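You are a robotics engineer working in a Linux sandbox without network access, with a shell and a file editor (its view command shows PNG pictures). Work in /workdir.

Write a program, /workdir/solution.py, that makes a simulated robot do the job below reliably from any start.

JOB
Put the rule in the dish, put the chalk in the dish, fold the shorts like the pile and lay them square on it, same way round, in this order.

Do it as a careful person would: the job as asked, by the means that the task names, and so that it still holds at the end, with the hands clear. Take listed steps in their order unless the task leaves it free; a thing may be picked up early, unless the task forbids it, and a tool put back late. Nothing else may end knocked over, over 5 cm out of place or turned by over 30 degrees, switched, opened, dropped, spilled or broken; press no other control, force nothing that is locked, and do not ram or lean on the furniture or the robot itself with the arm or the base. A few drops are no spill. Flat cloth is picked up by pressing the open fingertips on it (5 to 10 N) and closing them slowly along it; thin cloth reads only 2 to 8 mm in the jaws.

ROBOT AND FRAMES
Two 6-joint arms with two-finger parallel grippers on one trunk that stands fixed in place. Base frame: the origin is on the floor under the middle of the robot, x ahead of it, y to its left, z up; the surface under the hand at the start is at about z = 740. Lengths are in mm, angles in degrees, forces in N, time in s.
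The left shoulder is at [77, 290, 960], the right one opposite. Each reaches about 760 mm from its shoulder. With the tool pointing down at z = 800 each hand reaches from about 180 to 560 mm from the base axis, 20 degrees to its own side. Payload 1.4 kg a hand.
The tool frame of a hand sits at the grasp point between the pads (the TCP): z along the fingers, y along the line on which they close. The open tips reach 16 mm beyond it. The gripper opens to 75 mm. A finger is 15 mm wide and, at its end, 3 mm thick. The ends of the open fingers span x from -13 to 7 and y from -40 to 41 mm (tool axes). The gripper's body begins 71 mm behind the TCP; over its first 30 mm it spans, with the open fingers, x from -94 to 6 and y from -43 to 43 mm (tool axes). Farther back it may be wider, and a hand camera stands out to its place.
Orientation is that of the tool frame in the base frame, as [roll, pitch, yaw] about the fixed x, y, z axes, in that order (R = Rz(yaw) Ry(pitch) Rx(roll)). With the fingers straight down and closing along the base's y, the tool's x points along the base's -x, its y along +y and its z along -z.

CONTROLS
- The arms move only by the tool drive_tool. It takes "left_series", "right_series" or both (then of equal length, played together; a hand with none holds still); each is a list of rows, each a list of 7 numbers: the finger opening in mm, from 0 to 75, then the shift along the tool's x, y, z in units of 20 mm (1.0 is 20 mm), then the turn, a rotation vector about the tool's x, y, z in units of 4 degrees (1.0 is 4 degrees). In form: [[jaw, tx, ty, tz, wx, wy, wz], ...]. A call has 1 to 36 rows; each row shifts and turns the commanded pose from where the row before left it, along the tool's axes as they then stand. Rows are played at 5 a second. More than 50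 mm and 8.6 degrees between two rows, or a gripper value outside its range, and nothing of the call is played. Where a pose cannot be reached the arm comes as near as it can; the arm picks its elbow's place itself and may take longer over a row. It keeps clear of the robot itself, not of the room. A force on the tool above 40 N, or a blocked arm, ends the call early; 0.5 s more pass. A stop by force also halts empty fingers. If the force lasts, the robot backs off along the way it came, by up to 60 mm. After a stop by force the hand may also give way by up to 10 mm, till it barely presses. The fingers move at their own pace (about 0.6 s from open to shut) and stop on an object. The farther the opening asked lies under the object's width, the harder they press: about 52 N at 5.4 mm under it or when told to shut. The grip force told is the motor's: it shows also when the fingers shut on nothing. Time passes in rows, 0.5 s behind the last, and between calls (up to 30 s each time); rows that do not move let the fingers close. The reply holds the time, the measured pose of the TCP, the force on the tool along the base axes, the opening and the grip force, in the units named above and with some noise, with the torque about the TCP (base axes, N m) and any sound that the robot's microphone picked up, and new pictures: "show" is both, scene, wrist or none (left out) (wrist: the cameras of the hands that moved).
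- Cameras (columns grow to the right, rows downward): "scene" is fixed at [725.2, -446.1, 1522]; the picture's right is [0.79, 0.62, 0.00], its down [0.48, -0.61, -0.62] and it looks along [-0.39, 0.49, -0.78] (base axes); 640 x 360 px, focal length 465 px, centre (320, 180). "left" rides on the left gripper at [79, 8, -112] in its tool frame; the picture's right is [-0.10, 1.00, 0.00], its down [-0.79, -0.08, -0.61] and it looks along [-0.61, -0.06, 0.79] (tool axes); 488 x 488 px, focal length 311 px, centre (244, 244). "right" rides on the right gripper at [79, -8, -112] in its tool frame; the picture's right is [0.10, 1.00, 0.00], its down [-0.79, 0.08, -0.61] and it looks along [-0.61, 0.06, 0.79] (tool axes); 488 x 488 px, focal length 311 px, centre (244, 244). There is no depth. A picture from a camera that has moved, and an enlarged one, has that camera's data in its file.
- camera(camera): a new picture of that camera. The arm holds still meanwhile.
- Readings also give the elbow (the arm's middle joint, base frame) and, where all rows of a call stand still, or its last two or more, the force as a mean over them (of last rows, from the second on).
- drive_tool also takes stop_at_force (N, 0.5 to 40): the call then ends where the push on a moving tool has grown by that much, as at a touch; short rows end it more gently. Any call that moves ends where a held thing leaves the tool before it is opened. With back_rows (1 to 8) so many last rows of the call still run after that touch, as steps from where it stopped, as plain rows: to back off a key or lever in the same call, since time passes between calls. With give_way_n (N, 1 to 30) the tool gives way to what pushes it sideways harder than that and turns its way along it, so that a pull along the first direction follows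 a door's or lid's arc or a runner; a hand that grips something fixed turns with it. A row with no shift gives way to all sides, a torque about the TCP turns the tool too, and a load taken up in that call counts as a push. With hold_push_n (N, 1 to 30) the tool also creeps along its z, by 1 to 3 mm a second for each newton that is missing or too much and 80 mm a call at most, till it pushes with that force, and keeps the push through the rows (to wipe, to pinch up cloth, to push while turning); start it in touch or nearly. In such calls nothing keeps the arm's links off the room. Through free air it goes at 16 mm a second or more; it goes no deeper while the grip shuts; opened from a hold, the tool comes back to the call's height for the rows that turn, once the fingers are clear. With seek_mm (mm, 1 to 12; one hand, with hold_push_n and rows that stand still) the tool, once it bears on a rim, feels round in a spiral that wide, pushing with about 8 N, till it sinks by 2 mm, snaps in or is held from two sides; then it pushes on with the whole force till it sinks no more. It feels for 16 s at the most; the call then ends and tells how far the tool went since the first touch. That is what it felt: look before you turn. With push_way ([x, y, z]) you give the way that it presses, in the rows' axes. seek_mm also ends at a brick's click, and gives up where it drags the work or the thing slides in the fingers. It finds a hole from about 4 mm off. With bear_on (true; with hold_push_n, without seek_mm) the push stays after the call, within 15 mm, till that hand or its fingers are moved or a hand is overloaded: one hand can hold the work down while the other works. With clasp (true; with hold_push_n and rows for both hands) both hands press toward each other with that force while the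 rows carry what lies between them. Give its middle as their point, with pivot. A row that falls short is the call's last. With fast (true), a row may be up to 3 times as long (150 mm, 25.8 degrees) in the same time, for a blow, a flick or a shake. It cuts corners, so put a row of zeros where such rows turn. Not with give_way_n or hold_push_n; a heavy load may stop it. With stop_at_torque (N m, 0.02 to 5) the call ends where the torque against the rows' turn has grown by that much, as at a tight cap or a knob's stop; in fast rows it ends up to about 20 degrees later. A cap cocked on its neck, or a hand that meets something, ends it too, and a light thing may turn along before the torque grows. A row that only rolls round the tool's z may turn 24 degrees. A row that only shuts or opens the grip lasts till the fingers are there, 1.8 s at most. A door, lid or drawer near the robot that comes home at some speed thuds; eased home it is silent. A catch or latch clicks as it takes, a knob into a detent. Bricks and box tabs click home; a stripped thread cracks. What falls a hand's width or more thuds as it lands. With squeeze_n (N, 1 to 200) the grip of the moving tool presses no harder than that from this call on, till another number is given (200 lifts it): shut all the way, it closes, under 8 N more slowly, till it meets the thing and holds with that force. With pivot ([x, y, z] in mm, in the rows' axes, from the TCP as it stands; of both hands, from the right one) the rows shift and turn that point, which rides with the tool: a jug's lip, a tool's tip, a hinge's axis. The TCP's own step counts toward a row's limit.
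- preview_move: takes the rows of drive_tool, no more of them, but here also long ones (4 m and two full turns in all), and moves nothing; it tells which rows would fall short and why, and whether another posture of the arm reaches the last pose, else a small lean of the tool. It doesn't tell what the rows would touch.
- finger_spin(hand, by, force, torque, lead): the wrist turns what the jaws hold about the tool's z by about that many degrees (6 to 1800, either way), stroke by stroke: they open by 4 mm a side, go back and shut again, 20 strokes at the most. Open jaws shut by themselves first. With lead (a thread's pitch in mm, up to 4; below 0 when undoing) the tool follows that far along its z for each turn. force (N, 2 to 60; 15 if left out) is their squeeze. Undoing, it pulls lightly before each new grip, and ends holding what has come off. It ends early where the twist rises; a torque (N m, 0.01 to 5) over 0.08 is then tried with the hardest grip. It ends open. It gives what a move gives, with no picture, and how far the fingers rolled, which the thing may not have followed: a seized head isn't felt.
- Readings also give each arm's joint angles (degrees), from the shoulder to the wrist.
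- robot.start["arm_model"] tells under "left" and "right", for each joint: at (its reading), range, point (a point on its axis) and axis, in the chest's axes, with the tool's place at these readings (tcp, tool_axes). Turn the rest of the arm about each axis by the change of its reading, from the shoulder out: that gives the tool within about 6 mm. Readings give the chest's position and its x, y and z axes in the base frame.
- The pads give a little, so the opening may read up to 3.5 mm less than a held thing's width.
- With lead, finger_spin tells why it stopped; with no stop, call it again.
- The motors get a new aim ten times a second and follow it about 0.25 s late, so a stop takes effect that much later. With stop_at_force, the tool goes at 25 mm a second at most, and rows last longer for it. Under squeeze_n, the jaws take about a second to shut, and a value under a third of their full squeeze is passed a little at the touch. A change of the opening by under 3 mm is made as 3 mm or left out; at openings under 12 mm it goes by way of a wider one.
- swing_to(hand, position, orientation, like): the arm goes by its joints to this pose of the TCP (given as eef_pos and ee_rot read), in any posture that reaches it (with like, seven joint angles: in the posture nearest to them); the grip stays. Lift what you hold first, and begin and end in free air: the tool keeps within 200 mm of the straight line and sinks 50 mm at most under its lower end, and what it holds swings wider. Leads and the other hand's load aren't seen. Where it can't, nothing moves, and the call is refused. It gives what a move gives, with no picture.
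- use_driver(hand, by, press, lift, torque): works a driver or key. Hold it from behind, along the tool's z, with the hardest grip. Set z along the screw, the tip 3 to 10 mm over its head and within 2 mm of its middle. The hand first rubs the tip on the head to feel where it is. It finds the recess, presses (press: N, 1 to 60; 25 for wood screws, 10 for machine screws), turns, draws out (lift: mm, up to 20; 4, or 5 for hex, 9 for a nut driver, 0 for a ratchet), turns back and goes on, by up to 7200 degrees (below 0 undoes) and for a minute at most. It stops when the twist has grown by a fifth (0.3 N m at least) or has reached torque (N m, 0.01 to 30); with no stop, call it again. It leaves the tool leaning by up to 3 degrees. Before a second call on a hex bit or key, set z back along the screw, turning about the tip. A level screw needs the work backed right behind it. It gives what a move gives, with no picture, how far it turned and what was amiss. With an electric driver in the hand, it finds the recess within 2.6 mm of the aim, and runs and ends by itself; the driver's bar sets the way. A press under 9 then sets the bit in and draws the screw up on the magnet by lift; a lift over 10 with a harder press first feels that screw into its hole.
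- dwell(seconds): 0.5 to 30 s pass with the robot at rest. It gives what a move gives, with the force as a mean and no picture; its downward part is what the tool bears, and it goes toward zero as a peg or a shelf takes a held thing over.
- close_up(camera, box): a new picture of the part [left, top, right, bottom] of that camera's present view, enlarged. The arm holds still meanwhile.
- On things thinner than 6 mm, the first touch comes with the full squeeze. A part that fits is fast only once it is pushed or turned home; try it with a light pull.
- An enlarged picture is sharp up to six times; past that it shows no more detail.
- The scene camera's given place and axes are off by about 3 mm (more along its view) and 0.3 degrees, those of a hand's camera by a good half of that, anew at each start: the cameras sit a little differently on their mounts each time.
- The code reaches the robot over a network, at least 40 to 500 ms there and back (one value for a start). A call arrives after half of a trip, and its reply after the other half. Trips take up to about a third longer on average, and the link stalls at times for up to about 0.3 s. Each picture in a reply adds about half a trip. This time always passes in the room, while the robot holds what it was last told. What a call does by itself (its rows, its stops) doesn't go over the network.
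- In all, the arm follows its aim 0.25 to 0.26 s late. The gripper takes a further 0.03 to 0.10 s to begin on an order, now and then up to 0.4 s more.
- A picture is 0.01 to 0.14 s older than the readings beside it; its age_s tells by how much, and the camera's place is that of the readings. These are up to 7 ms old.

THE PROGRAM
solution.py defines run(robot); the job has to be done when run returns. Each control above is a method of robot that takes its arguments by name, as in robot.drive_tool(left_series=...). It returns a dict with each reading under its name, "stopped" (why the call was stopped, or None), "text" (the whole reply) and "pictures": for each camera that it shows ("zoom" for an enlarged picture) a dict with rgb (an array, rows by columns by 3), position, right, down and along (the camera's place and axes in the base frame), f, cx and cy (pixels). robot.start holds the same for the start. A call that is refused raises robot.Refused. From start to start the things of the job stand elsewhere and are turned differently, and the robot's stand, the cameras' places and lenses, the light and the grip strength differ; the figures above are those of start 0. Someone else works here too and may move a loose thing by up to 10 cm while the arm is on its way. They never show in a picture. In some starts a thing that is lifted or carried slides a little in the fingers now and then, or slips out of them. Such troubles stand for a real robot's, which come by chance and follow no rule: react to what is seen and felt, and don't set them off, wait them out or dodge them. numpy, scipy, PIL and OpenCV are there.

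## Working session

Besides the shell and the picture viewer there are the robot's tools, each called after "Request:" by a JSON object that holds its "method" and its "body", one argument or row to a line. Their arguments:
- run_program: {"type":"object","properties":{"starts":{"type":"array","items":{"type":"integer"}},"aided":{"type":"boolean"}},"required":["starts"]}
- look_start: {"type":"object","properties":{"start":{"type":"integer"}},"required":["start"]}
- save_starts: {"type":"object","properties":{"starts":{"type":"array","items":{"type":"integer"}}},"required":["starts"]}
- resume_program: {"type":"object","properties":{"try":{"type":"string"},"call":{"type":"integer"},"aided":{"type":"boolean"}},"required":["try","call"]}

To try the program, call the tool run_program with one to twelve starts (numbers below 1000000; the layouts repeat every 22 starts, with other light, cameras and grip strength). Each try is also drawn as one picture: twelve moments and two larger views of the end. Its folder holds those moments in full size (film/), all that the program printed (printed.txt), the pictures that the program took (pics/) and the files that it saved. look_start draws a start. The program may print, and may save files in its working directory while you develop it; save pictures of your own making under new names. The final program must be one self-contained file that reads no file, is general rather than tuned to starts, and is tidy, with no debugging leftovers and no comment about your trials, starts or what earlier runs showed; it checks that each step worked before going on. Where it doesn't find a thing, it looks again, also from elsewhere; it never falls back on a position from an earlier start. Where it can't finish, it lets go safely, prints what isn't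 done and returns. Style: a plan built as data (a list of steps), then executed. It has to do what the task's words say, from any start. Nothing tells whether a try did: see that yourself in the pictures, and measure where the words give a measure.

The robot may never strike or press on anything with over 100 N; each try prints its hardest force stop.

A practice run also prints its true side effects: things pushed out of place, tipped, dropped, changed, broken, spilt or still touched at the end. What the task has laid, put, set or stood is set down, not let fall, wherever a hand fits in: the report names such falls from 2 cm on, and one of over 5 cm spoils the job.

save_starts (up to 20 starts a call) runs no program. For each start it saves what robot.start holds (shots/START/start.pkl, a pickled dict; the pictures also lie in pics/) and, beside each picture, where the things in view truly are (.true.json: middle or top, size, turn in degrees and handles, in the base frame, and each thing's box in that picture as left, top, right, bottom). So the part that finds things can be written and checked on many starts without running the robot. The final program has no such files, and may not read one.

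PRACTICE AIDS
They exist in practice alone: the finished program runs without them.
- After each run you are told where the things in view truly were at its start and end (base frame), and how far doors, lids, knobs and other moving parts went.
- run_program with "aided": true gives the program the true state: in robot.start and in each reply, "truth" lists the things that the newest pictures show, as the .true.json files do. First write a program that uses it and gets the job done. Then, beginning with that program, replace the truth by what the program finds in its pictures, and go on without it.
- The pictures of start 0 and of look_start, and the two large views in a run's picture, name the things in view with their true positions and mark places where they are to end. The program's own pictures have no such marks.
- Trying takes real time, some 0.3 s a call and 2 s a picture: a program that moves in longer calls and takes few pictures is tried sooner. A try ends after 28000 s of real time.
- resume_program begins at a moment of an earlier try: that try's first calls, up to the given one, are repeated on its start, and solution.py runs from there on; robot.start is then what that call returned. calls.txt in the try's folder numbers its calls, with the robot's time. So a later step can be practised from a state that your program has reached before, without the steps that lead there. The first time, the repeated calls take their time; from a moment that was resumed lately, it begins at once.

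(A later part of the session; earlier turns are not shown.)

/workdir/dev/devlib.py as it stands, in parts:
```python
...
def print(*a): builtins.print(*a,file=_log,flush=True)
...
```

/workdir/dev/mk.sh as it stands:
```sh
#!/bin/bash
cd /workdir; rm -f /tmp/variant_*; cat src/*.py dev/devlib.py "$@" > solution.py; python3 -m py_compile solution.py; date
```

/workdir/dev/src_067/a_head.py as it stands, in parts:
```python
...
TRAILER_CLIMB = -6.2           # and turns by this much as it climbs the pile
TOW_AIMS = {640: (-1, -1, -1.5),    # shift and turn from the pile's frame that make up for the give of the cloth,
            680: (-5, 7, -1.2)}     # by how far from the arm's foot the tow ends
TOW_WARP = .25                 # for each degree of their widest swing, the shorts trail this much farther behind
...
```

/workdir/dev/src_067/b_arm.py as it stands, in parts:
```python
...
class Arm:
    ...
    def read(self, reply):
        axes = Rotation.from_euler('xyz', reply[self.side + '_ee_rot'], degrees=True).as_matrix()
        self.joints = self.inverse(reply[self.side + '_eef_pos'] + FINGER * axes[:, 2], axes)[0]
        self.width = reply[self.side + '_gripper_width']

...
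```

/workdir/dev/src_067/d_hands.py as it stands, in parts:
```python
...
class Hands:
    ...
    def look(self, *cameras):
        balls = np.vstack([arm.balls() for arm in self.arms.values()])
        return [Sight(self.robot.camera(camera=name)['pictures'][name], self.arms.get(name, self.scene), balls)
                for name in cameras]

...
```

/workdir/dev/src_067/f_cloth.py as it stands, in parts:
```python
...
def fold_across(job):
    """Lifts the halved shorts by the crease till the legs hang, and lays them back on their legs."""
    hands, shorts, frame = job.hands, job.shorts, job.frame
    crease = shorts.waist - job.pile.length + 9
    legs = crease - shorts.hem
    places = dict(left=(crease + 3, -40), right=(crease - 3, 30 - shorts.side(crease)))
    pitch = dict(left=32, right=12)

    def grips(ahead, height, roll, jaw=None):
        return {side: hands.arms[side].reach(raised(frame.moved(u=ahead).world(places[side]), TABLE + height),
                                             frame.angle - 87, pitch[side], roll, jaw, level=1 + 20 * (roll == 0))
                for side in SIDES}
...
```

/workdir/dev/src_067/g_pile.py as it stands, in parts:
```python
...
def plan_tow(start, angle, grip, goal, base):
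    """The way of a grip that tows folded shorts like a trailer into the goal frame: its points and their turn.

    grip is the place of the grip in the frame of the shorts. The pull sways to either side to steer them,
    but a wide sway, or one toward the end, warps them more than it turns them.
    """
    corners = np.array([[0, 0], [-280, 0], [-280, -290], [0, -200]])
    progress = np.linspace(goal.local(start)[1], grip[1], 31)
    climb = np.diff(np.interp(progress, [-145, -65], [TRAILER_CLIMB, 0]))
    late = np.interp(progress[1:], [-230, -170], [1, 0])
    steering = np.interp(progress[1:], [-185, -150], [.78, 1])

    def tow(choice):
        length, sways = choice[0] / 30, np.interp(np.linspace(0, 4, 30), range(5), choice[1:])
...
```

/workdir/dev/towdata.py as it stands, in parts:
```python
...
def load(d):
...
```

```bash
cd /workdir && cat src/c_vision.py
```

```text
# ---------------------------------------------------------------- pictures

Rim = namedtuple('Rim', 'points normals slopes blur')


class FixedCamera:
    """The scene camera: its error is a small shift and turn."""

    spread = np.r_[[3.] * 3, np.radians([.3] * 3)]
    jitter = spread / 100

    def __init__(self):
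        self.error = np.zeros(6)

    def camera_chain(self, place):
        return free_screws(place), np.zeros(6)


class Sight:
    """A picture, sorted into cloth, bare table and bright colours, with its camera's true place."""

    def __init__(self, picture, holder, balls):
        self.holder, self.slack = holder, np.zeros(6)
        self.focal, self.centre = picture['f'], np.array([picture['cx'], picture['cy']])
        self.read_place = np.array(picture['position'])
        self.read_axes = np.c_[picture['right'], picture['down'], picture['along']]
        screws, self.sag = holder.camera_chain(self.read_place)
        self.screws = np.r_[screws, free_screws(self.read_place)]
        self.correct()

        image = cv2.GaussianBlur(picture['rgb'].astype(np.float32), (0, 0), .9)
        pale = image.min(-1)
        white = np.median(image[pale >= np.percentile(pale, 94)], axis=0)
        if white.min() < .8 * white.max():
            white = np.full(3, 210, np.float32)
        self.hue, self.saturation, self.value = cv2.split(cv2.cvtColor(image / white, cv2.COLOR_RGB2HSV))
        self.cloth = self.coloured(CLOTH_HUES, .16, .08) & (self.saturation < .7)
        robot = np.zeros(pale.shape, np.uint8)
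        for (right, down, depth), radius in zip((balls[:, :3] - self.read_place) @ self.read_axes, balls[:, 3]):
            if depth > radius:
                middle = self.centre + self.focal * np.array([right, down]) / depth
                cv2.circle(robot, middle.astype(int).tolist(), int(self.focal * radius / depth), 1, -1)
        self.bare = (self.saturation < .2) & (self.value > .36) & ~self.coloured(CLOTH_HUES, .06) & (robot == 0)

    def correct(self):
        turn, shift, _ = chain(self.screws, np.r_[self.holder.error + self.sag, self.slack])
        self.place, self.axes = turn @ self.read_place + shift, turn @ self.read_axes

    def coloured(self, hues, saturation, value=.15):
        mask = (self.hue >= hues[0]) & (self.hue < hues[1]) & (self.saturation > saturation) & (self.value > value)
        return cv2.morphologyEx(mask.astype(np.uint8), cv2.MORPH_OPEN, np.ones((3, 3))) > 0

    def mask(self, thing):
        """The pixels of a thing. The rule is glossy: a pale patch amid the dish is a glare on it."""
        mask = self.coloured(thing.hues, .42, thing.dimmest)
        if thing == RULE:
            amid = binary_fill_holes(self.coloured((0, RULE.hues[1]), .42))
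            mask |= amid & (self.value > .7) & (self.saturation <= .42) & ((self.hue > 36) | (self.saturation < .2))
        return cv2.morphologyEx(mask.astype(np.uint8), cv2.MORPH_CLOSE, np.ones((5, 5))) > 0

    def ground(self, pixels, z):
        """Where the rays through these pixels meet the level z."""
        rays = raised((pixels + .5 - self.centre) / self.focal, 1.) @ self.axes.T
        return self.place[:2] + rays[..., :2] * (z - self.place[2]) / np.minimum(rays[..., 2:], -.01)

    def pixels(self, points):
        seen = (points - self.place) @ self.axes
        return self.centre - .5 + self.focal * seen[..., :2] / np.maximum(seen[..., 2:], 1.)

    @staticmethod
    def at(mask, pixels):
        column, row = np.moveaxis(np.round(pixels).astype(int), -1, 0)
        inside = (row >= 0) & (row < mask.shape[0]) & (column >= 0) & (column < mask.shape[1])
        return inside & mask[row * inside, column * inside]

    def rim(self, z, doubt=2.5, radius=3.):
        """Where cloth borders on the bare table, for rounded edges at height z, give or take doubt."""
        pixels, outward = [np.zeros((0, 2))], [np.zeros((0, 2))]
        for contour in cv2.findContours(self.cloth.astype(np.uint8), cv2.RETR_LIST, cv2.CHAIN_APPROX_NONE)[0]:
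            if len(contour) > 60:
                line = gaussian_filter1d(contour[:, 0].astype(float), 2.5, axis=0, mode='wrap')
                normal = (np.roll(line, -2, 0) - np.roll(line, 2, 0))[:, ::-1] * [-1, 1]
                normal /= norm(normal)[:, None] + 1e-9
                clear = self.at(self.bare, line + 4 * normal) | self.at(self.bare, line + 7 * normal)
                pixels.append((line + .5 * normal)[clear][::3])
                outward.append(normal[clear][::3])
        pixels, outward = np.vstack(pixels), np.vstack(outward)
        points = self.ground(pixels, z)
        normals = (self.ground(pixels + outward[:, ::-1] * [-1, 1], z) - points)[:, ::-1] * [-1, 1]
        normals /= norm(normals)[:, None] + 1e-9
        grain = ((self.ground(pixels + outward, z) - points) * normals).sum(1)
        normals *= np.sign(grain)[:, None]
        slopes = ((points - self.place[:2]) * normals).sum(1) / (self.place[2] - z)
        points = points - normals * (radius * (np.hypot(1, slopes) - 1))[:, None]
        blur = np.sqrt(1 + (.6 * grain) ** 2 + (doubt * slopes) ** 2)
        good = (np.abs(slopes) < 2.5) & (np.abs(grain) < 6)
        return Rim(points[good], normals[good], slopes[good], blur[good])

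    def box(self, thing, z=TABLE):
        """The frame of a thing that stands at height z, if the picture shows all of it."""
        contours = cv2.findContours(self.mask(thing).astype(np.uint8), cv2.RETR_EXTERNAL, cv2.CHAIN_APPROX_SIMPLE)[0]
        parts = sorted(contours, key=cv2.contourArea, reverse=True)[:3]
        for contour in parts + [np.vstack(parts[:count]) for count in range(2, len(parts) + 1)]:
            hull = cv2.convexHull(contour)[:, 0]
            low, high = (self.ground(hull, level).astype(np.float32) for level in (z, z + thing.height))
            area, shared = cv2.intersectConvexConvex(low, high)
            if area > 0:
                middle, (length, width), angle = cv2.minAreaRect(shared)
                if length < width:
                    length, width, angle = width, length, angle + 90
                frame = Frame(middle, wrap(angle, 180))
                if shared[:, 0, 0].min() < PLATE[0] - 10 and .75 * thing.length < length < thing.length:
                    frame, length = frame.moved(u=(length - thing.length) / 2), thing.length    # end under the plate
                if (-14 < length - thing.length < 10 and abs(width - thing.width) < 9
                        and (WORKSPACE[0] < middle).all() and (middle < WORKSPACE[1]).all()):
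                    return frame
        return None

    def shows(self, thing, frame):
        """Whether the thing's colour is seen along much of the place where it is thought to lie."""
        line = frame.world(np.linspace([-thing.length / 2, 0], [thing.length / 2, 0], 20))
        return self.at(self.mask(thing), self.pixels(raised(line, TABLE + thing.height * .7))).mean() > .55

    def agrees(self, thing, frame):
        """Whether the picture shows no bare table where the thing is thought to stand, and it nowhere else."""
        half = np.array([thing.length, thing.width]) / 2
        inner = frame.world(np.mgrid[-1:1:15j, -1:1:15j].reshape(2, -1).T * (half - 8))
        pixels = np.argwhere(self.mask(thing))[::7, ::-1]
        beyond = np.min([(np.abs(frame.local(self.ground(pixels, z))) - half).max(1)
                         for z in (TABLE, TABLE + thing.height / 2, TABLE + thing.height)], axis=0)
        bare = self.at(self.bare & ~self.mask(RULE), self.pixels(raised(inner, TABLE + thing.height)))
        return len(pixels) > 50 and ((beyond > 9) & (beyond < 120)).mean() < .02 and bare.mean() < .03


def pairs(rim, points, normals, gate):
    """For each point of a rim, the nearest given point that faces the same way, and whether it is near."""
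    distance, nearest = cKDTree(np.c_[points, normals * gate * 1.5]).query(np.c_[rim.points, rim.normals * gate * 1.5])
    return nearest, distance < gate + 6


def calibrate(sights, within=None, gates=(50, 40, 30, 20, 12, 8, 5, 5)):
    """Finds the errors of arms and scene camera that make all sights agree on the cloth's outline."""
    holders = list(dict.fromkeys(sight.holder for sight in sights))
    parts = [holder.error for holder in holders] + [sight.slack for sight in sights]
    spread = np.concatenate([holder.spread for holder in holders] + [sight.holder.jitter for sight in sights])
    columns = np.split(np.arange(len(spread)), np.cumsum([len(part) for part in parts])[:-1])
    for gate in gates:
        views = []
        for index, sight in enumerate(sights):
            rim = sight.rim(TABLE + 4)
            if within is not None:
                rim = Rim(*(part[within(rim.points)] for part in rim))
            if len(rim.points) > 10:
                plane = raised(rim.normals, rim.slopes)
                own = np.r_[columns[holders.index(sight.holder)], columns[len(holders) + index]]
                effects = np.zeros((len(plane), len(spread)))
                effects[:, own] = np.c_[np.cross(raised(rim.points, TABLE + 4), plane), plane] @ sight.screws.T
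                views.append((rim, effects))
        matrix, pull = np.diag(spread ** -2), -np.concatenate(parts) / spread ** 2
        for index, (rim, effects) in enumerate(views):
            for other, other_effects in views[:index]:
                nearest, near = pairs(rim, other.points, other.normals, gate)
                misses = ((rim.points - other.points[nearest]) * rim.normals).sum(1)
                noise = rim.blur ** 2 + other.blur[nearest] ** 2
                weights = near / (noise + misses ** 2 * noise / (noise + gate ** 2 / 9)) / (3 * len(views))
                rows = effects - other_effects[nearest]
                matrix += rows.T @ (rows * weights[:, None])
                pull -= rows.T @ (misses * weights)
        change = np.linalg.solve(matrix, pull)
        for part, own in zip(parts, columns):
            part += change[own]
        for sight in sights:
            sight.correct()


def patches(sights, z=TABLE + 4, cell=2.):
    """The outlines of the patches of cloth that the sights show at height z, the largest first."""
    plan = np.stack(np.meshgrid(*(np.arange(low, high, cell) for low, high in WORKSPACE.T)), -1)
    points, votes = raised(plan, z), 0.
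    for sight in sights:
        pixels = sight.pixels(points)
        sharpness = (sight.focal * (sight.place[2] - z) / norm(points - sight.place) ** 2) ** 2
        votes += sharpness * (sight.at(sight.cloth, pixels) * 1. - sight.at(sight.bare, pixels))
    mask = cv2.morphologyEx((votes > 0).astype(np.uint8), cv2.MORPH_OPEN, np.ones((5, 5)))
    contours = sorted(cv2.findContours(mask, cv2.RETR_EXTERNAL, cv2.CHAIN_APPROX_NONE)[0], key=cv2.contourArea)
    return [WORKSPACE[0] + cell * gaussian_filter1d(contour[:, 0].astype(float), 1.5, axis=0, mode='wrap')
            for contour in contours[::-1] if cv2.contourArea(contour) * cell ** 2 > 15000]


def outward(outline):
    """The outward normals of a closed outline."""
    normals = (np.roll(outline, -3, 0) - np.roll(outline, 3, 0))[:, ::-1] * [-1, 1]
    return normals / norm(normals)[:, None] * np.sign((normals * (outline - outline.mean(0))).sum())


def straight(first, last):
    """The points of a straight edge and its normals, which point to its left."""
    points = np.linspace(first, last, int(norm(np.subtract(last, first)) / 2) + 2)
    return points, np.tile(Frame(first, heading(points[1] - points[0])).v, (len(points), 1))


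def track(sights, frame, edges, z, doubt=2.5, rise=1., least_slope=-3., first_gate=40., trust=(40., 40., 10.)):
    """Moves a frame till its edges (points, normals) lie on the rims of cloth that the sights show.

    The edges lie at height z, all of them give or take rise, each one give or take doubt.
    trust is how far the frame's u, v and angle may be off beforehand.
    Returns the frame, how unsure these three still are, and the edges' height.
    """
    points, normals = (np.vstack(part) for part in zip(*edges))
    rim = Rim(*(np.concatenate(part) for part in zip(*(sight.rim(z, doubt) for sight in sights))))
    rim = Rim(*(part[rim.slopes > least_slope] for part in rim))
    moved, prior = np.zeros(4), np.diag(np.r_[trust, rise] ** -2.)
    for gate in np.geomspace(first_gate, 5, 9):
        seen = rim._replace(points=frame.local(rim.points - moved[3] * rim.slopes[:, None] * rim.normals),
                            normals=rim.normals @ frame.axes.T)
        nearest, near = pairs(seen, points, normals, gate)
        on, facing = points[nearest], normals[nearest]
        misses = ((seen.points - on) * facing).sum(1)
        weights = near / (rim.blur ** 2 + misses ** 2 * rim.blur ** 2 / (rim.blur ** 2 + gate ** 2 / 9)) / 10
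        rows = np.c_[facing, np.radians(on[:, 0] * facing[:, 1] - on[:, 1] * facing[:, 0]), rim.slopes]
        unsure = np.linalg.inv(prior + rows.T @ (rows * weights[:, None]))
        change = unsure @ (rows.T @ (misses * weights) - prior @ moved)
        frame, moved = frame.moved(*change[:3]), moved + change
    return frame, np.sqrt(np.diag(unsure))[:3], z + moved[3]


class Shorts:
    """The shape of shorts that lie open, in a frame at the crotch with u toward the waist."""

    def __init__(self, outline):
        tree, middle = cKDTree(outline), outline.mean(0)

        def lopsided(guess):
            frame = Frame(middle, guess[0]).moved(v=guess[1])
            return np.minimum(tree.query(frame.world(frame.local(outline[::4]) * [1, -1]))[0], 20).mean()

        first = min(((angle, 0.) for angle in range(-90, 90, 3)), key=lopsided)
        fit = minimize(lopsided, first, method='Nelder-Mead', options=dict(initial_simplex=first + 3 * np.eye(3, 2)))
        frame = Frame(middle, fit.x[0]).moved(v=fit.x[1])
        local = frame.local(outline)
        self.frame = frame.moved(u=local[np.abs(local[:, 1]) < 4, 0].min())
        self.points = self.frame.local(outline)
        self.normals = outward(self.points)
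        self.waist = np.median(self.points[(self.normals[:, 0] > .9) & (np.abs(self.points[:, 1]) < 150), 0])
        self.width = np.abs(self.points[:, 1]).max()
        seam = self.points[(self.normals[:, 1] > .6) & (self.points[:, 1] > self.width / 2)]
        self.seam = seam[np.argsort(seam[:, 0])]
        self.hem = self.seam[0, 0]
        self.lie_open = fit.fun < 6 and self.hem < -80 and abs(self.frame.angle) < 35

    def side(self, u):
        """How far the left side seam lies from the middle line."""
        return np.interp(u, *self.seam.T)

    def right_half(self):
        keep = self.points[:, 1] < -110
        return self.points[keep], self.normals[keep]
```

```bash
cd /workdir && cat > dev/e40.py <<'E'
_carry = carry
def carry(hands, stations, step):
    _carry(hands, stations, step)
    if getattr(_job[0], 'done', 0) == 10: hands.look('right')
E
dev/mk.sh dev/e27.py dev/e40.py; cat dev/ends.py; ls dev/*.py | grep -v "/t[0-9]\|/e[0-9]" | tr '\n' ' '
```

```text
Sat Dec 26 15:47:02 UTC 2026
# python3 dev/ends.py width which(-1,-2,-3) run...
import sys,glob,numpy as np,cv2
T=[]; w=int(sys.argv[1]); K=[int(k) for k in sys.argv[2].split(',')]
for d in sum([sorted(glob.glob('/workdir/runs/'+(r.replace(':','_start') if ':' in r else r+'_start*'))) for r in sys.argv[3:]],[]):
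  for k in K:
    im=cv2.imread(sorted(glob.glob(d+'/pics/*_right.png'))[k]); im=cv2.resize(im,(w,w),interpolation=cv2.INTER_AREA)
    cv2.putText(im,d.split('/')[-1].replace('_start',':'),(3,14),0,.5,(0,255,255),1); T.append(im)
cols=min(1600//w,len(T)); T+=[T[0]*0]*(-len(T)%cols)
cv2.imwrite('/workdir/view/s.png',np.vstack([np.hstack(T[k:k+cols]) for k in range(0,len(T),cols)]))
dev/ct.py dev/devlib.py dev/ends.py dev/fin.py dev/judge.py dev/kin.py dev/last.py dev/lib.py dev/lint.py dev/off.py dev/ol.py dev/ortho.py dev/p1.py dev/pics.py dev/pv.py dev/r1.py dev/s1.py dev/s1c.py dev/s1d.py dev/s2.py dev/score.py dev/sheet.py dev/tl.py dev/tow2.py dev/towdata.py dev/towfit.py dev/truepose.py dev/v.py 
```

Request:
{"method": "resume_program", "body": {
  "try": "runs/067_start454",
  "call": 209,
  "aided": true
}}

```text
start 454: the program ran to its end; ended at 472 s after 83 calls; force stops 0; side effects: none; picture: runs/068_start454/film.png
truly, at the start (base frame, mm): rule middle [547.0, 47.0, 751.0], turned -101.0 degrees; crew dish top [254.0, 108.0, 744.0], turned -85.0 degrees; chalk middle [479.0, 40.0, 751.0], turned -127.0 degrees; work shorts middle [418.0, -310.0, 743.0], its own corners (two of the hem, then the upper outer ends) [[209.0, 27.0, 746.0], [153.0, -605.0, 746.0], [641.0, -528.0, 747.0], [675.0, -137.0, 751.0]], the middle of its top edge [659.0, -331.0, 742.0], 100% lying open; dish middle [254.0, 108.0, 754.0], turned -85.0 degrees
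truly, at the end (base frame, mm): rule middle [270.0, 85.0, 755.0], turned -174.0 degrees; crew dish top [254.0, 108.0, 744.0], turned -85.0 degrees; chalk middle [267.0, 130.0, 755.0], turned -174.0 degrees; work shorts middle [422.0, -795.0, 781.0], its own corners (two of the hem, then the upper outer ends) [[484.0, -950.0, 774.0], [494.0, -962.0, 779.0], [583.0, -835.0, 774.0], [570.0, -864.0, 788.0]], the middle of its top edge [575.0, -669.0, 790.0], 31% lying open; folded shorts middle [449.0, -824.0, 764.0], turned -95.0 degrees; folded shorts middle [429.0, -818.0, 748.0], turned -98.0 degrees; dish middle [254.0, 108.0, 754.0], turned -85.0 degrees
```

```bash
cd /workdir && python3 - <<'E'
import glob,cv2,numpy as np
F=sorted(glob.glob('runs/068_start454/pics/*_right.png')); print([f.split('/')[-1] for f in F])
T=[]
for f in F[-16:-4]:
    im=cv2.resize(cv2.imread(f),(400,400),interpolation=cv2.INTER_AREA); cv2.putText(im,f.split('/')[-1],(3,14),0,.5,(0,255,255),1); T.append(im)
cv2.imwrite('view/s.png',np.vstack([np.hstack(T[k:k+4]) for k in range(0,12,4)]))
E
```

```text
['248_right.png', '253_right.png', '258_right.png', '263_right.png', '268_right.png', '273_right.png', '278_right.png', '283_right.png', '288_right.png', '293_right.png', '298_right.png', '303_right.png', '305_right.png', '307_right.png', '317_right.png', '319_right.png', '321_right.png', '324_right.png']
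```

View /workdir/view/s.png

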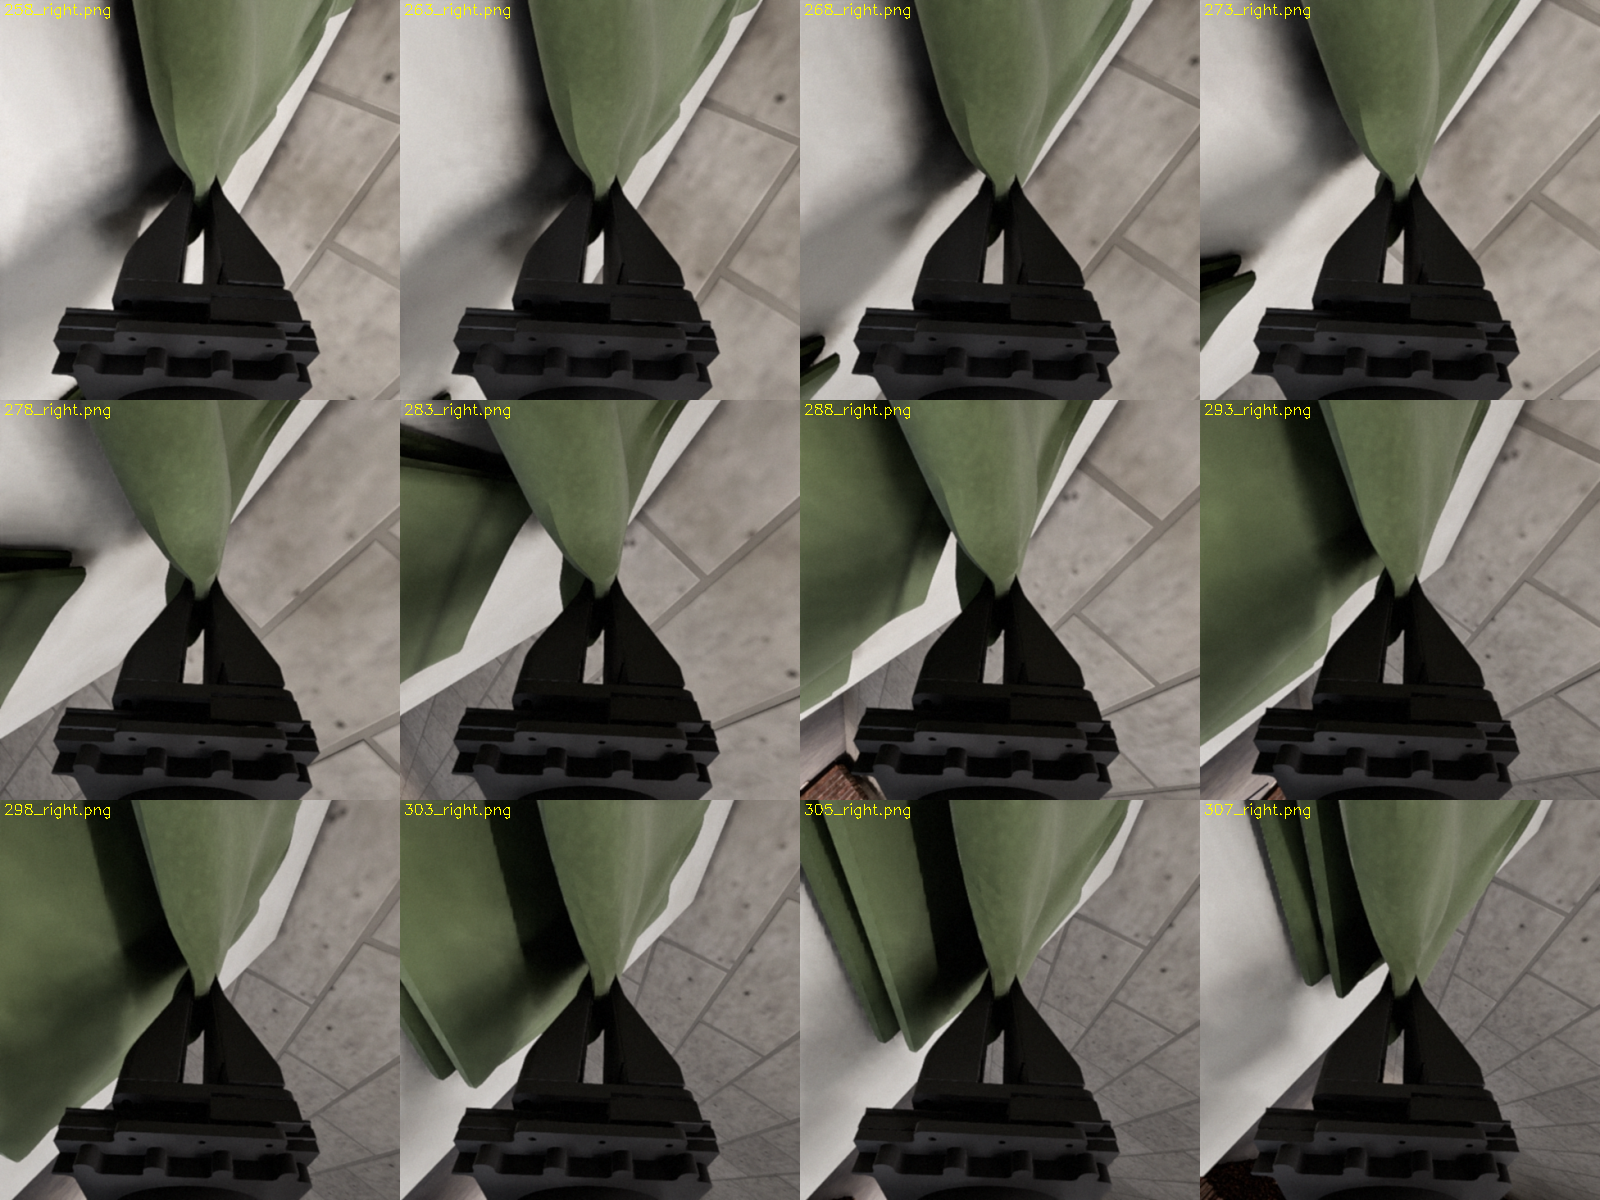

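```bash
cd /workdir && cat > dev/t94.py <<'E'
import sys,glob,re,pickle,numpy as np
R=[]
for d in sorted(sum([glob.glob('/workdir/runs/%s_start*'%a) for a in sys.argv[1:]],[])):
    txt=open(d+'/my.txt').read(); m=re.search(r'LAID corners (\[\[.*?\]\]) own (\[\[.*?\]\])',txt)
    if not m: continue
    L=pickle.load(open(d+'/log.pkl','rb')); t=[x for c in L for x in c[2].get('truth',[]) if x['name']=='work shorts'][-1]
    pl=re.search(r'pile est \[.*?\] \S+ (\d+)',txt)[1]
    C=np.array(eval(m[1])); print(d.split('/')[-1],C.tolist(),np.round(t['size']).tolist(),pl,{k:v for k,v in t.items() if k not in('centre','size','corners','own_corners','neck','name','box','top_z')} if not R else '')
    R.append(1)
p=[x for c in L for x in c[2].get('truth',[]) if x['name']=='folded shorts'][-1]; print(p)
E
python3 dev/t94.py 067 062 | cut -c1-330
```

```text
Traceback (most recent call last):
  File "/workdir/dev/t94.py", line 8, in <module>
    C=np.array(eval(m[1])); print(d.split('/')[-1],C.tolist(),np.round(t['size']).tolist(),pl,{k:v for k,v in t.items() if k not in('centre','size','corners','own_corners','neck','name','box','top_z')} if not R else '')
                                                                       ~^^^^^^^^
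KeyError: 'size'
```

```bash
cd /workdir && sed -i "s/np.round(t\['size'\]).tolist(),//" dev/t94.py && python3 dev/t94.py 067 062 | cut -c1-430
```

```text
062_start332 [[-274, -284], [-75, -308], [-3, -3], [-270, -4]] 276 {'lies_open': 0.31}
062_start333 [[-293, -268], [-89, -313], [-3, -7], [-266, -7]] 275 
062_start335 [[-273, -271], [-76, -304], [-3, 5], [-260, 8]] 276 
062_start337 [[-278, -275], [-69, -289], [-17, 18], [-278, -5]] 278 
062_start340 [[-267, -283], [-68, -310], [-7, 2], [-292, -13]] 274 
062_start341 [[-289, -270], [-84, -315], [-2, -11], [-263, -10]] 278 
062_start344 [[-75, -310], [-9, -1], [-266, -4], [-285, -273]] 277 
062_start351 [[-284, -266], [-88, -303], [1, 1], [-267, -8]] 278 
062_start355 [[-284, -265], [-82, -315], [1, -7], [-257, 4]] 275 
062_start357 [[-280, -259], [-75, -300], [-11, 2], [-280, -3]] 271 
062_start359 [[-282, -277], [-63, -281], [-28, 27], [-282, -8]] 277 
062_start362 [[-280, -272], [-83, -315], [-7, -6], [-273, -6]] 277 
067_start443 [[-285, -266], [-82, -314], [-1, -11], [-266, 5]] 275 
067_start444 [[-75, -314], [-14, 6], [-273, -12], [-275, -284]] 274 
067_start445 [[-275, -279], [-80, -312], [-3, -6], [-268, -5]] 274 
067_start447 [[-283, -260], [-77, -312], [-9, 5], [-258, -3]] 276 
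067_start448 [[-266, -293], [-71, -321], [-8, -6], [-272, -9]] 277 
067_start451 [[-284, -260], [-79, -316], [7, -12], [-255, 2]] 280 
067_start452 [[-78, -318], [-15, -3], [-279, -24], [-281, -295]] 275 
067_start454 [[-283, -288], [-82, -290], [-31, 21], [-292, -9]] 276 
067_start455 [[-262, -282], [-70, -308], [-5, -1], [-288, -18]] 277 
067_start458 [[-75, -322], [13, -23], [-264, -11], [-270, -285]] 276 
067_start469 [[-282, -275], [-88, -315], [-6, 0], [-264, 2]] 278 
067_start474 [[-67, -313], [-9, -7], [-275, -12], [-274, -278]] 275 
{'name': 'folded shorts', 'centre': [417.0, -802.0, 748.0], 'size': [317.0, 278.0, 16.0], 'yaw': -110.0, 'tilt': 0, 'foot_top_z': [737.0, 758.0]}
```

```bash
cd /workdir && python3 - <<'E'
p='src/a_head.py'; s=open(p).read()
s=s.replace("{640: (-1, -1, -1.5), ","{640: (-1, -2, -1.5), ").replace("680: (-5, 7, -1.2)}","680: (-5, 6, -1.2)}")
open(p,'w').write(s)
p='src/f_cloth.py'; s=open(p).read()
assert "job.pile.length + 9" in s
s=s.replace("job.pile.length + 9","job.pile.length + 12"); open(p,'w').write(s)
p='src/g_pile.py'; s=open(p).read()
s=s.replace("""    but a wide sway, or one toward the end, warps them more than it turns them.
""","""    but a wide sway, or one toward the end, warps them more than it turns them.
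""")
open(p,'w').write(s)
E
cat src/*.py > solution.py && python3 -m py_compile solution.py && diff -r src dev/src_066; awk 'length>120' solution.py | wc -l; cp -r src dev/src_069; md5sum solution.py
```

```text
diff -r src/a_head.py dev/src_066/a_head.py
38,40c38,40
< TOW_AIMS = {640: (-1, -2, -1.5),    # shift and turn from the pile's frame that make up for the give of the cloth,
<             680: (-5, 6, -1.2)}     # by how far from the arm's foot the tow ends
< TOW_WARP = .25                 # for each degree of their widest swing, the shorts trail this much farther behind
---
> TOW_AIMS = {635: (1, 7, -1.5),      # shift and turn from the pile's frame that make up for the give of the cloth,
>             690: (-3, 13, -1.2)}    # by how far from the arm's foot the tow ends
> TOW_WARP = .5                  # for each degree of their widest swing, the shorts trail this much farther behind
diff -r src/f_cloth.py dev/src_066/f_cloth.py
197c197
<     crease = shorts.waist - job.pile.length + 12
---
>     crease = shorts.waist - job.pile.length + 9
diff -r src/g_pile.py dev/src_066/g_pile.py
78d77
<     steering = np.interp(progress[1:], [-185, -150], [.78, 1])
83c82
<         turns = climb + steering * np.degrees(length * aside / (1 + .8 * aside ** 2) / TRAILER_LENGTH)
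---
>         turns = climb + np.degrees(length * aside / (1 + .8 * aside ** 2) / TRAILER_LENGTH)
0
6c668b72bb8f629267aba8592468d70d  solution.py
```

Request:
{"method": "run_program", "body": {
  "starts": [398,399,400,401,402,403,404,405,406,407,408,410]
}}

```text
start 398: the program ran to its end; ended at 421 s after 224 calls; force stops 0; side effects: none; picture: runs/069_start398/film.png
truly, at the start (base frame, mm): rule middle [495.0, 193.0, 751.0], turned -60.0 degrees; crew dish top [293.0, 205.0, 744.0], turned -95.0 degrees; chalk middle [626.0, 181.0, 751.0], turned 99.0 degrees; work shorts middle [468.0, -260.0, 743.0], its own corners (two of the hem, then the upper outer ends) [[259.0, 77.0, 746.0], [203.0, -555.0, 746.0], [691.0, -479.0, 747.0], [725.0, -87.0, 751.0]], the middle of its top edge [709.0, -281.0, 742.0], 100% lying open; dish middle [293.0, 205.0, 754.0], turned -95.0 degrees
truly, at the end (base frame, mm): rule middle [291.0, 183.0, 755.0], turned -5.0 degrees; crew dish top [293.0, 205.0, 744.0], turned -95.0 degrees; chalk middle [297.0, 230.0, 755.0], turned -4.0 degrees; work shorts middle [463.0, -742.0, 782.0], its own corners (two of the hem, then the upper outer ends) [[551.0, -880.0, 773.0], [559.0, -905.0, 768.0], [619.0, -788.0, 775.0], [608.0, -786.0, 794.0]], the middle of its top edge [599.0, -598.0, 787.0], 31% lying open; dish middle [293.0, 205.0, 754.0], turned -95.0 degrees; folded shorts middle [474.0, -754.0, 764.0], turned -83.0 degrees; folded shorts middle [456.0, -753.0, 748.0], turned -86.0 degrees
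The job is done.

start 399: the program ran to its end; ended at 454 s after 224 calls; force stops 0; side effects: none; picture: runs/069_start399/film.png
truly, at the start (base frame, mm): rule middle [464.0, 37.0, 751.0], turned 145.0 degrees; crew dish top [281.0, 158.0, 744.0], turned -112.0 degrees; chalk middle [546.0, 201.0, 751.0], turned -170.0 degrees; work shorts middle [418.0, -310.0, 743.0], its own corners (two of the hem, then the upper outer ends) [[209.0, 27.0, 746.0], [153.0, -605.0, 746.0], [641.0, -529.0, 747.0], [675.0, -137.0, 751.0]], the middle of its top edge [659.0, -331.0, 742.0], 100% lying open; dish middle [281.0, 158.0, 754.0], turned -112.0 degrees
truly, at the end (base frame, mm): rule middle [272.0, 139.0, 755.0], turned 157.0 degrees; crew dish top [281.0, 158.0, 744.0], turned -112.0 degrees; chalk middle [292.0, 184.0, 755.0], turned 158.0 degrees; work shorts middle [395.0, -788.0, 782.0], its own corners (two of the hem, then the upper outer ends) [[488.0, -928.0, 773.0], [508.0, -937.0, 788.0], [550.0, -829.0, 775.0], [538.0, -840.0, 798.0]], the middle of its top edge [532.0, -651.0, 792.0], 30% lying open; dish middle [281.0, 158.0, 754.0], turned -112.0 degrees; folded shorts middle [414.0, -811.0, 764.0], turned -84.0 degrees; folded shorts middle [395.0, -811.0, 748.0], turned -87.0 degrees
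The job is done.

start 400: the program ran to its end; ended at 420 s after 245 calls; force stops 0; side effects: none; picture: runs/069_start400/film.png
truly, at the start (base frame, mm): rule middle [508.0, 259.0, 751.0], turned -159.0 degrees; crew dish top [315.0, 178.0, 744.0], turned -119.0 degrees; chalk middle [603.0, 122.0, 751.0], turned -26.0 degrees; work shorts middle [468.0, -260.0, 743.0], its own corners (two of the hem, then the upper outer ends) [[259.0, 77.0, 746.0], [203.0, -555.0, 746.0], [691.0, -479.0, 747.0], [725.0, -87.0, 751.0]], the middle of its top edge [709.0, -281.0, 742.0], 100% lying open; dish middle [315.0, 178.0, 754.0], turned -119.0 degrees
truly, at the end (base frame, mm): rule middle [303.0, 157.0, 755.0], turned 151.0 degrees; crew dish top [315.0, 178.0, 744.0], turned -119.0 degrees; chalk middle [328.0, 198.0, 755.0], turned -29.0 degrees; work shorts middle [421.0, -770.0, 782.0], its own corners (two of the hem, then the upper outer ends) [[492.0, -916.0, 773.0], [495.0, -945.0, 774.0], [564.0, -842.0, 775.0], [557.0, -842.0, 796.0]], the middle of its top edge [581.0, -654.0, 789.0], 30% lying open; dish middle [315.0, 178.0, 754.0], turned -119.0 degrees; folded shorts middle [429.0, -788.0, 764.0], turned -95.0 degrees; folded shorts middle [410.0, -781.0, 748.0], turned -98.0 degrees
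The job is done.

start 401: the program ran to its end; ended at 426 s after 241 calls; force stops 0; side effects: none; picture: runs/069_start401/film.png
truly, at the start (base frame, mm): rule middle [437.0, 162.0, 751.0], turned -77.0 degrees; crew dish top [287.0, 146.0, 744.0], turned -92.0 degrees; chalk middle [559.0, 124.0, 751.0], turned 128.0 degrees; work shorts middle [468.0, -310.0, 743.0], its own corners (two of the hem, then the upper outer ends) [[259.0, 27.0, 746.0], [203.0, -605.0, 746.0], [691.0, -529.0, 747.0], [725.0, -137.0, 751.0]], the middle of its top edge [709.0, -331.0, 742.0], 100% lying open; dish middle [287.0, 146.0, 754.0], turned -92.0 degrees
truly, at the end (base frame, mm): rule middle [285.0, 125.0, 755.0], turned -2.0 degrees; crew dish top [287.0, 146.0, 744.0], turned -92.0 degrees; chalk middle [299.0, 171.0, 755.0], turned 178.0 degrees; work shorts middle [477.0, -789.0, 782.0], its own corners (two of the hem, then the upper outer ends) [[567.0, -922.0, 773.0], [577.0, -951.0, 772.0], [636.0, -828.0, 776.0], [623.0, -836.0, 800.0]], the middle of its top edge [614.0, -645.0, 792.0], 30% lying open; dish middle [287.0, 146.0, 754.0], turned -92.0 degrees; folded shorts middle [495.0, -812.0, 764.0], turned -82.0 degrees; folded shorts middle [477.0, -812.0, 748.0], turned -84.0 degrees
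The job is done.

start 402: the program ran to its end; ended at 408 s after 232 calls; force stops 0; side effects: none; picture: runs/069_start402/film.png
truly, at the start (base frame, mm): rule middle [520.0, 220.0, 751.0], turned -138.0 degrees; crew dish top [286.0, 237.0, 744.0], turned -90.0 degrees; chalk middle [699.0, 60.0, 751.0], turned -175.0 degrees; work shorts middle [468.0, -210.0, 743.0], its own corners (two of the hem, then the upper outer ends) [[259.0, 127.0, 746.0], [203.0, -505.0, 746.0], [691.0, -429.0, 747.0], [725.0, -37.0, 751.0]], the middle of its top edge [709.0, -231.0, 742.0], 100% lying open; dish middle [286.0, 237.0, 754.0], turned -90.0 degrees
truly, at the end (base frame, mm): rule middle [287.0, 216.0, 755.0], turned -179.0 degrees; crew dish top [286.0, 237.0, 744.0], turned -90.0 degrees; chalk middle [285.0, 261.0, 755.0], turned -180.0 degrees; work shorts middle [426.0, -718.0, 782.0], its own corners (two of the hem, then the upper outer ends) [[476.0, -878.0, 773.0], [489.0, -903.0, 772.0], [574.0, -785.0, 776.0], [572.0, -778.0, 793.0]], the middle of its top edge [584.0, -590.0, 783.0], 31% lying open; dish middle [286.0, 237.0, 754.0], turned -90.0 degrees; folded shorts middle [446.0, -730.0, 764.0], turned -95.0 degrees; folded shorts middle [427.0, -723.0, 748.0], turned -98.0 degrees
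The job is done.

start 403: the program ran to its end; ended at 426 s after 247 calls; force stops 0; side effects: none; picture: runs/069_start403/film.png
truly, at the start (base frame, mm): rule middle [421.0, 63.0, 751.0], turned -83.0 degrees; crew dish top [242.0, 111.0, 744.0], turned -93.0 degrees; chalk middle [566.0, 84.0, 751.0], turned 22.0 degrees; work shorts middle [418.0, -310.0, 743.0], its own corners (two of the hem, then the upper outer ends) [[209.0, 27.0, 746.0], [153.0, -605.0, 746.0], [641.0, -528.0, 747.0], [675.0, -137.0, 751.0]], the middle of its top edge [659.0, -331.0, 742.0], 100% lying open; dish middle [242.0, 111.0, 754.0], turned -93.0 degrees
truly, at the end (base frame, mm): rule middle [251.0, 88.0, 755.0], turned -3.0 degrees; crew dish top [242.0, 111.0, 744.0], turned -93.0 degrees; chalk middle [274.0, 137.0, 755.0], turned -2.0 degrees; work shorts middle [444.0, -800.0, 782.0], its own corners (two of the hem, then the upper outer ends) [[509.0, -971.0, 774.0], [525.0, -973.0, 778.0], [598.0, -840.0, 774.0], [591.0, -850.0, 797.0]], the middle of its top edge [582.0, -655.0, 789.0], 31% lying open; dish middle [242.0, 111.0, 754.0], turned -93.0 degrees; folded shorts middle [457.0, -823.0, 764.0], turned -87.0 degrees; folded shorts middle [438.0, -825.0, 748.0], turned -90.0 degrees
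The job is done.

start 404: the program ran to its end; ended at 385 s after 225 calls; force stops 0; side effects: none; picture: runs/069_start404/film.png
truly, at the start (base frame, mm): rule middle [501.0, 187.0, 751.0], turned -96.0 degrees; crew dish top [354.0, 227.0, 744.0], turned -69.0 degrees; chalk middle [657.0, 239.0, 751.0], turned 46.0 degrees; work shorts middle [518.0, -210.0, 743.0], its own corners (two of the hem, then the upper outer ends) [[309.0, 127.0, 746.0], [253.0, -505.0, 746.0], [741.0, -428.0, 747.0], [775.0, -37.0, 751.0]], the middle of its top edge [759.0, -231.0, 742.0], 100% lying open; dish middle [354.0, 227.0, 754.0], turned -69.0 degrees
truly, at the end (base frame, mm): rule middle [360.0, 209.0, 755.0], turned 20.0 degrees; crew dish top [354.0, 227.0, 744.0], turned -69.0 degrees; chalk middle [347.0, 246.0, 755.0], turned 20.0 degrees; work shorts middle [442.0, -729.0, 782.0], its own corners (two of the hem, then the upper outer ends) [[521.0, -868.0, 773.0], [528.0, -908.0, 768.0], [592.0, -792.0, 777.0], [583.0, -776.0, 793.0]], the middle of its top edge [585.0, -594.0, 779.0], 31% lying open; dish middle [354.0, 227.0, 754.0], turned -69.0 degrees; folded shorts middle [457.0, -749.0, 764.0], turned -89.0 degrees; folded shorts middle [437.0, -752.0, 748.0], turned -91.0 degrees
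The job is done.

start 405: the program ran to its end; ended at 396 s after 231 calls; force stops 0; side effects: none; picture: runs/069_start405/film.png
truly, at the start (base frame, mm): rule middle [462.0, 168.0, 751.0], turned -143.0 degrees; crew dish top [298.0, 225.0, 744.0], turned -97.0 degrees; chalk middle [536.0, 282.0, 751.0], turned 98.0 degrees; work shorts middle [468.0, -210.0, 743.0], its own corners (two of the hem, then the upper outer ends) [[259.0, 127.0, 746.0], [203.0, -505.0, 746.0], [691.0, -428.0, 747.0], [725.0, -37.0, 751.0]], the middle of its top edge [709.0, -231.0, 742.0], 100% lying open; dish middle [298.0, 225.0, 754.0], turned -97.0 degrees
truly, at the end (base frame, mm): rule middle [295.0, 202.0, 755.0], turned 174.0 degrees; crew dish top [297.0, 225.0, 744.0], turned -97.0 degrees; chalk middle [295.0, 248.0, 755.0], turned 173.0 degrees; work shorts middle [483.0, -727.0, 782.0], its own corners (two of the hem, then the upper outer ends) [[561.0, -879.0, 773.0], [578.0, -895.0, 780.0], [641.0, -762.0, 774.0], [635.0, -772.0, 792.0]], the middle of its top edge [617.0, -579.0, 790.0], 31% lying open; dish middle [297.0, 225.0, 754.0], turned -97.0 degrees; folded shorts middle [497.0, -740.0, 764.0], turned -84.0 degrees; folded shorts middle [479.0, -740.0, 748.0], turned -86.0 degrees
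The job is done.

start 406: the program ran to its end; ended at 379 s after 230 calls; force stops 0; side effects: none; picture: runs/069_start406/film.png
truly, at the start (base frame, mm): rule middle [484.0, 188.0, 751.0], turned -86.0 degrees; crew dish top [304.0, 177.0, 744.0], turned -68.0 degrees; chalk middle [659.0, 54.0, 751.0], turned -69.0 degrees; work shorts middle [468.0, -260.0, 743.0], its own corners (two of the hem, then the upper outer ends) [[259.0, 77.0, 746.0], [203.0, -555.0, 746.0], [691.0, -479.0, 747.0], [725.0, -87.0, 751.0]], the middle of its top edge [709.0, -281.0, 742.0], 100% lying open; dish middle [304.0, 177.0, 754.0], turned -68.0 degrees
truly, at the end (base frame, mm): rule middle [312.0, 158.0, 755.0], turned 22.0 degrees; crew dish top [304.0, 177.0, 744.0], turned -68.0 degrees; chalk middle [292.0, 202.0, 755.0], turned 22.0 degrees; work shorts middle [497.0, -755.0, 782.0], its own corners (two of the hem, then the upper outer ends) [[588.0, -904.0, 773.0], [606.0, -910.0, 775.0], [657.0, -766.0, 775.0], [650.0, -788.0, 792.0]], the middle of its top edge [614.0, -596.0, 790.0], 31% lying open; dish middle [304.0, 177.0, 754.0], turned -68.0 degrees; folded shorts middle [522.0, -780.0, 764.0], turned -82.0 degrees; folded shorts middle [504.0, -779.0, 748.0], turned -85.0 degrees
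The job is done.

start 407: the program ran to its end; ended at 381 s after 224 calls; force stops 0; side effects: none; picture: runs/069_start407/film.png
truly, at the start (base frame, mm): rule middle [431.0, 55.0, 751.0], turned -59.0 degrees; crew dish top [268.0, 128.0, 744.0], turned -81.0 degrees; chalk middle [546.0, 156.0, 751.0], turned 177.0 degrees; work shorts middle [418.0, -310.0, 743.0], its own corners (two of the hem, then the upper outer ends) [[209.0, 27.0, 746.0], [153.0, -605.0, 746.0], [641.0, -528.0, 747.0], [675.0, -137.0, 751.0]], the middle of its top edge [659.0, -331.0, 742.0], 100% lying open; dish middle [268.0, 128.0, 754.0], turned -81.0 degrees
truly, at the end (base frame, mm): rule middle [273.0, 106.0, 755.0], turned 8.0 degrees; crew dish top [268.0, 128.0, 744.0], turned -81.0 degrees; chalk middle [268.0, 157.0, 755.0], turned -172.0 degrees; work shorts middle [378.0, -803.0, 782.0], its own corners (two of the hem, then the upper outer ends) [[444.0, -951.0, 773.0], [458.0, -978.0, 786.0], [532.0, -848.0, 774.0], [526.0, -851.0, 797.0]], the middle of its top edge [517.0, -657.0, 786.0], 30% lying open; dish middle [268.0, 128.0, 754.0], turned -81.0 degrees; folded shorts middle [383.0, -818.0, 764.0], turned -83.0 degrees; folded shorts middle [365.0, -818.0, 748.0], turned -86.0 degrees
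The job is done.

start 408: the program ran to its end; ended at 443 s after 262 calls; force stops 0; side effects: none; picture: runs/069_start408/film.png
truly, at the start (base frame, mm): rule middle [494.0, 162.0, 751.0], turned -37.0 degrees; crew dish top [257.0, 96.0, 744.0], turned -90.0 degrees; chalk middle [501.0, 13.0, 751.0], turned 19.0 degrees; work shorts middle [418.0, -310.0, 743.0], its own corners (two of the hem, then the upper outer ends) [[209.0, 27.0, 746.0], [153.0, -605.0, 746.0], [641.0, -529.0, 747.0], [675.0, -137.0, 751.0]], the middle of its top edge [659.0, -331.0, 742.0], 100% lying open; dish middle [257.0, 96.0, 754.0], turned -90.0 degrees
truly, at the end (base frame, mm): rule middle [271.0, 73.0, 755.0], turned 0.0 degrees; crew dish top [257.0, 96.0, 744.0], turned -90.0 degrees; chalk middle [278.0, 122.0, 755.0], turned 1.0 degrees; work shorts middle [405.0, -800.0, 781.0], its own corners (two of the hem, then the upper outer ends) [[426.0, -956.0, 773.0], [426.0, -996.0, 766.0], [536.0, -899.0, 777.0], [532.0, -888.0, 795.0]], the middle of its top edge [586.0, -709.0, 783.0], 32% lying open; dish middle [257.0, 96.0, 754.0], turned -90.0 degrees; folded shorts middle [425.0, -818.0, 764.0], turned -108.0 degrees; folded shorts middle [417.0, -802.0, 748.0], turned -110.0 degrees
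The job is done.

start 410: the program ran to its end; ended at 450 s after 253 calls; force stops 0; side effects: none; picture: runs/069_start410/film.png
truly, at the start (base frame, mm): rule middle [547.0, 47.0, 751.0], turned -101.0 degrees; crew dish top [254.0, 108.0, 744.0], turned -85.0 degrees; chalk middle [479.0, 39.0, 751.0], turned -127.0 degrees; work shorts middle [418.0, -310.0, 743.0], its own corners (two of the hem, then the upper outer ends) [[209.0, 27.0, 746.0], [153.0, -605.0, 746.0], [641.0, -529.0, 747.0], [675.0, -137.0, 751.0]], the middle of its top edge [659.0, -331.0, 742.0], 100% lying open; dish middle [254.0, 108.0, 754.0], turned -85.0 degrees
truly, at the end (base frame, mm): rule middle [269.0, 87.0, 755.0], turned -174.0 degrees; crew dish top [254.0, 108.0, 744.0], turned -85.0 degrees; chalk middle [266.0, 133.0, 755.0], turned -175.0 degrees; work shorts middle [436.0, -796.0, 782.0], its own corners (two of the hem, then the upper outer ends) [[495.0, -939.0, 773.0], [501.0, -977.0, 770.0], [584.0, -861.0, 775.0], [573.0, -866.0, 794.0]], the middle of its top edge [590.0, -672.0, 789.0], 30% lying open; dish middle [254.0, 108.0, 754.0], turned -85.0 degrees; folded shorts middle [448.0, -824.0, 764.0], turned -95.0 degrees; folded shorts middle [429.0, -818.0, 748.0], turned -98.0 degrees
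The job is done.
```

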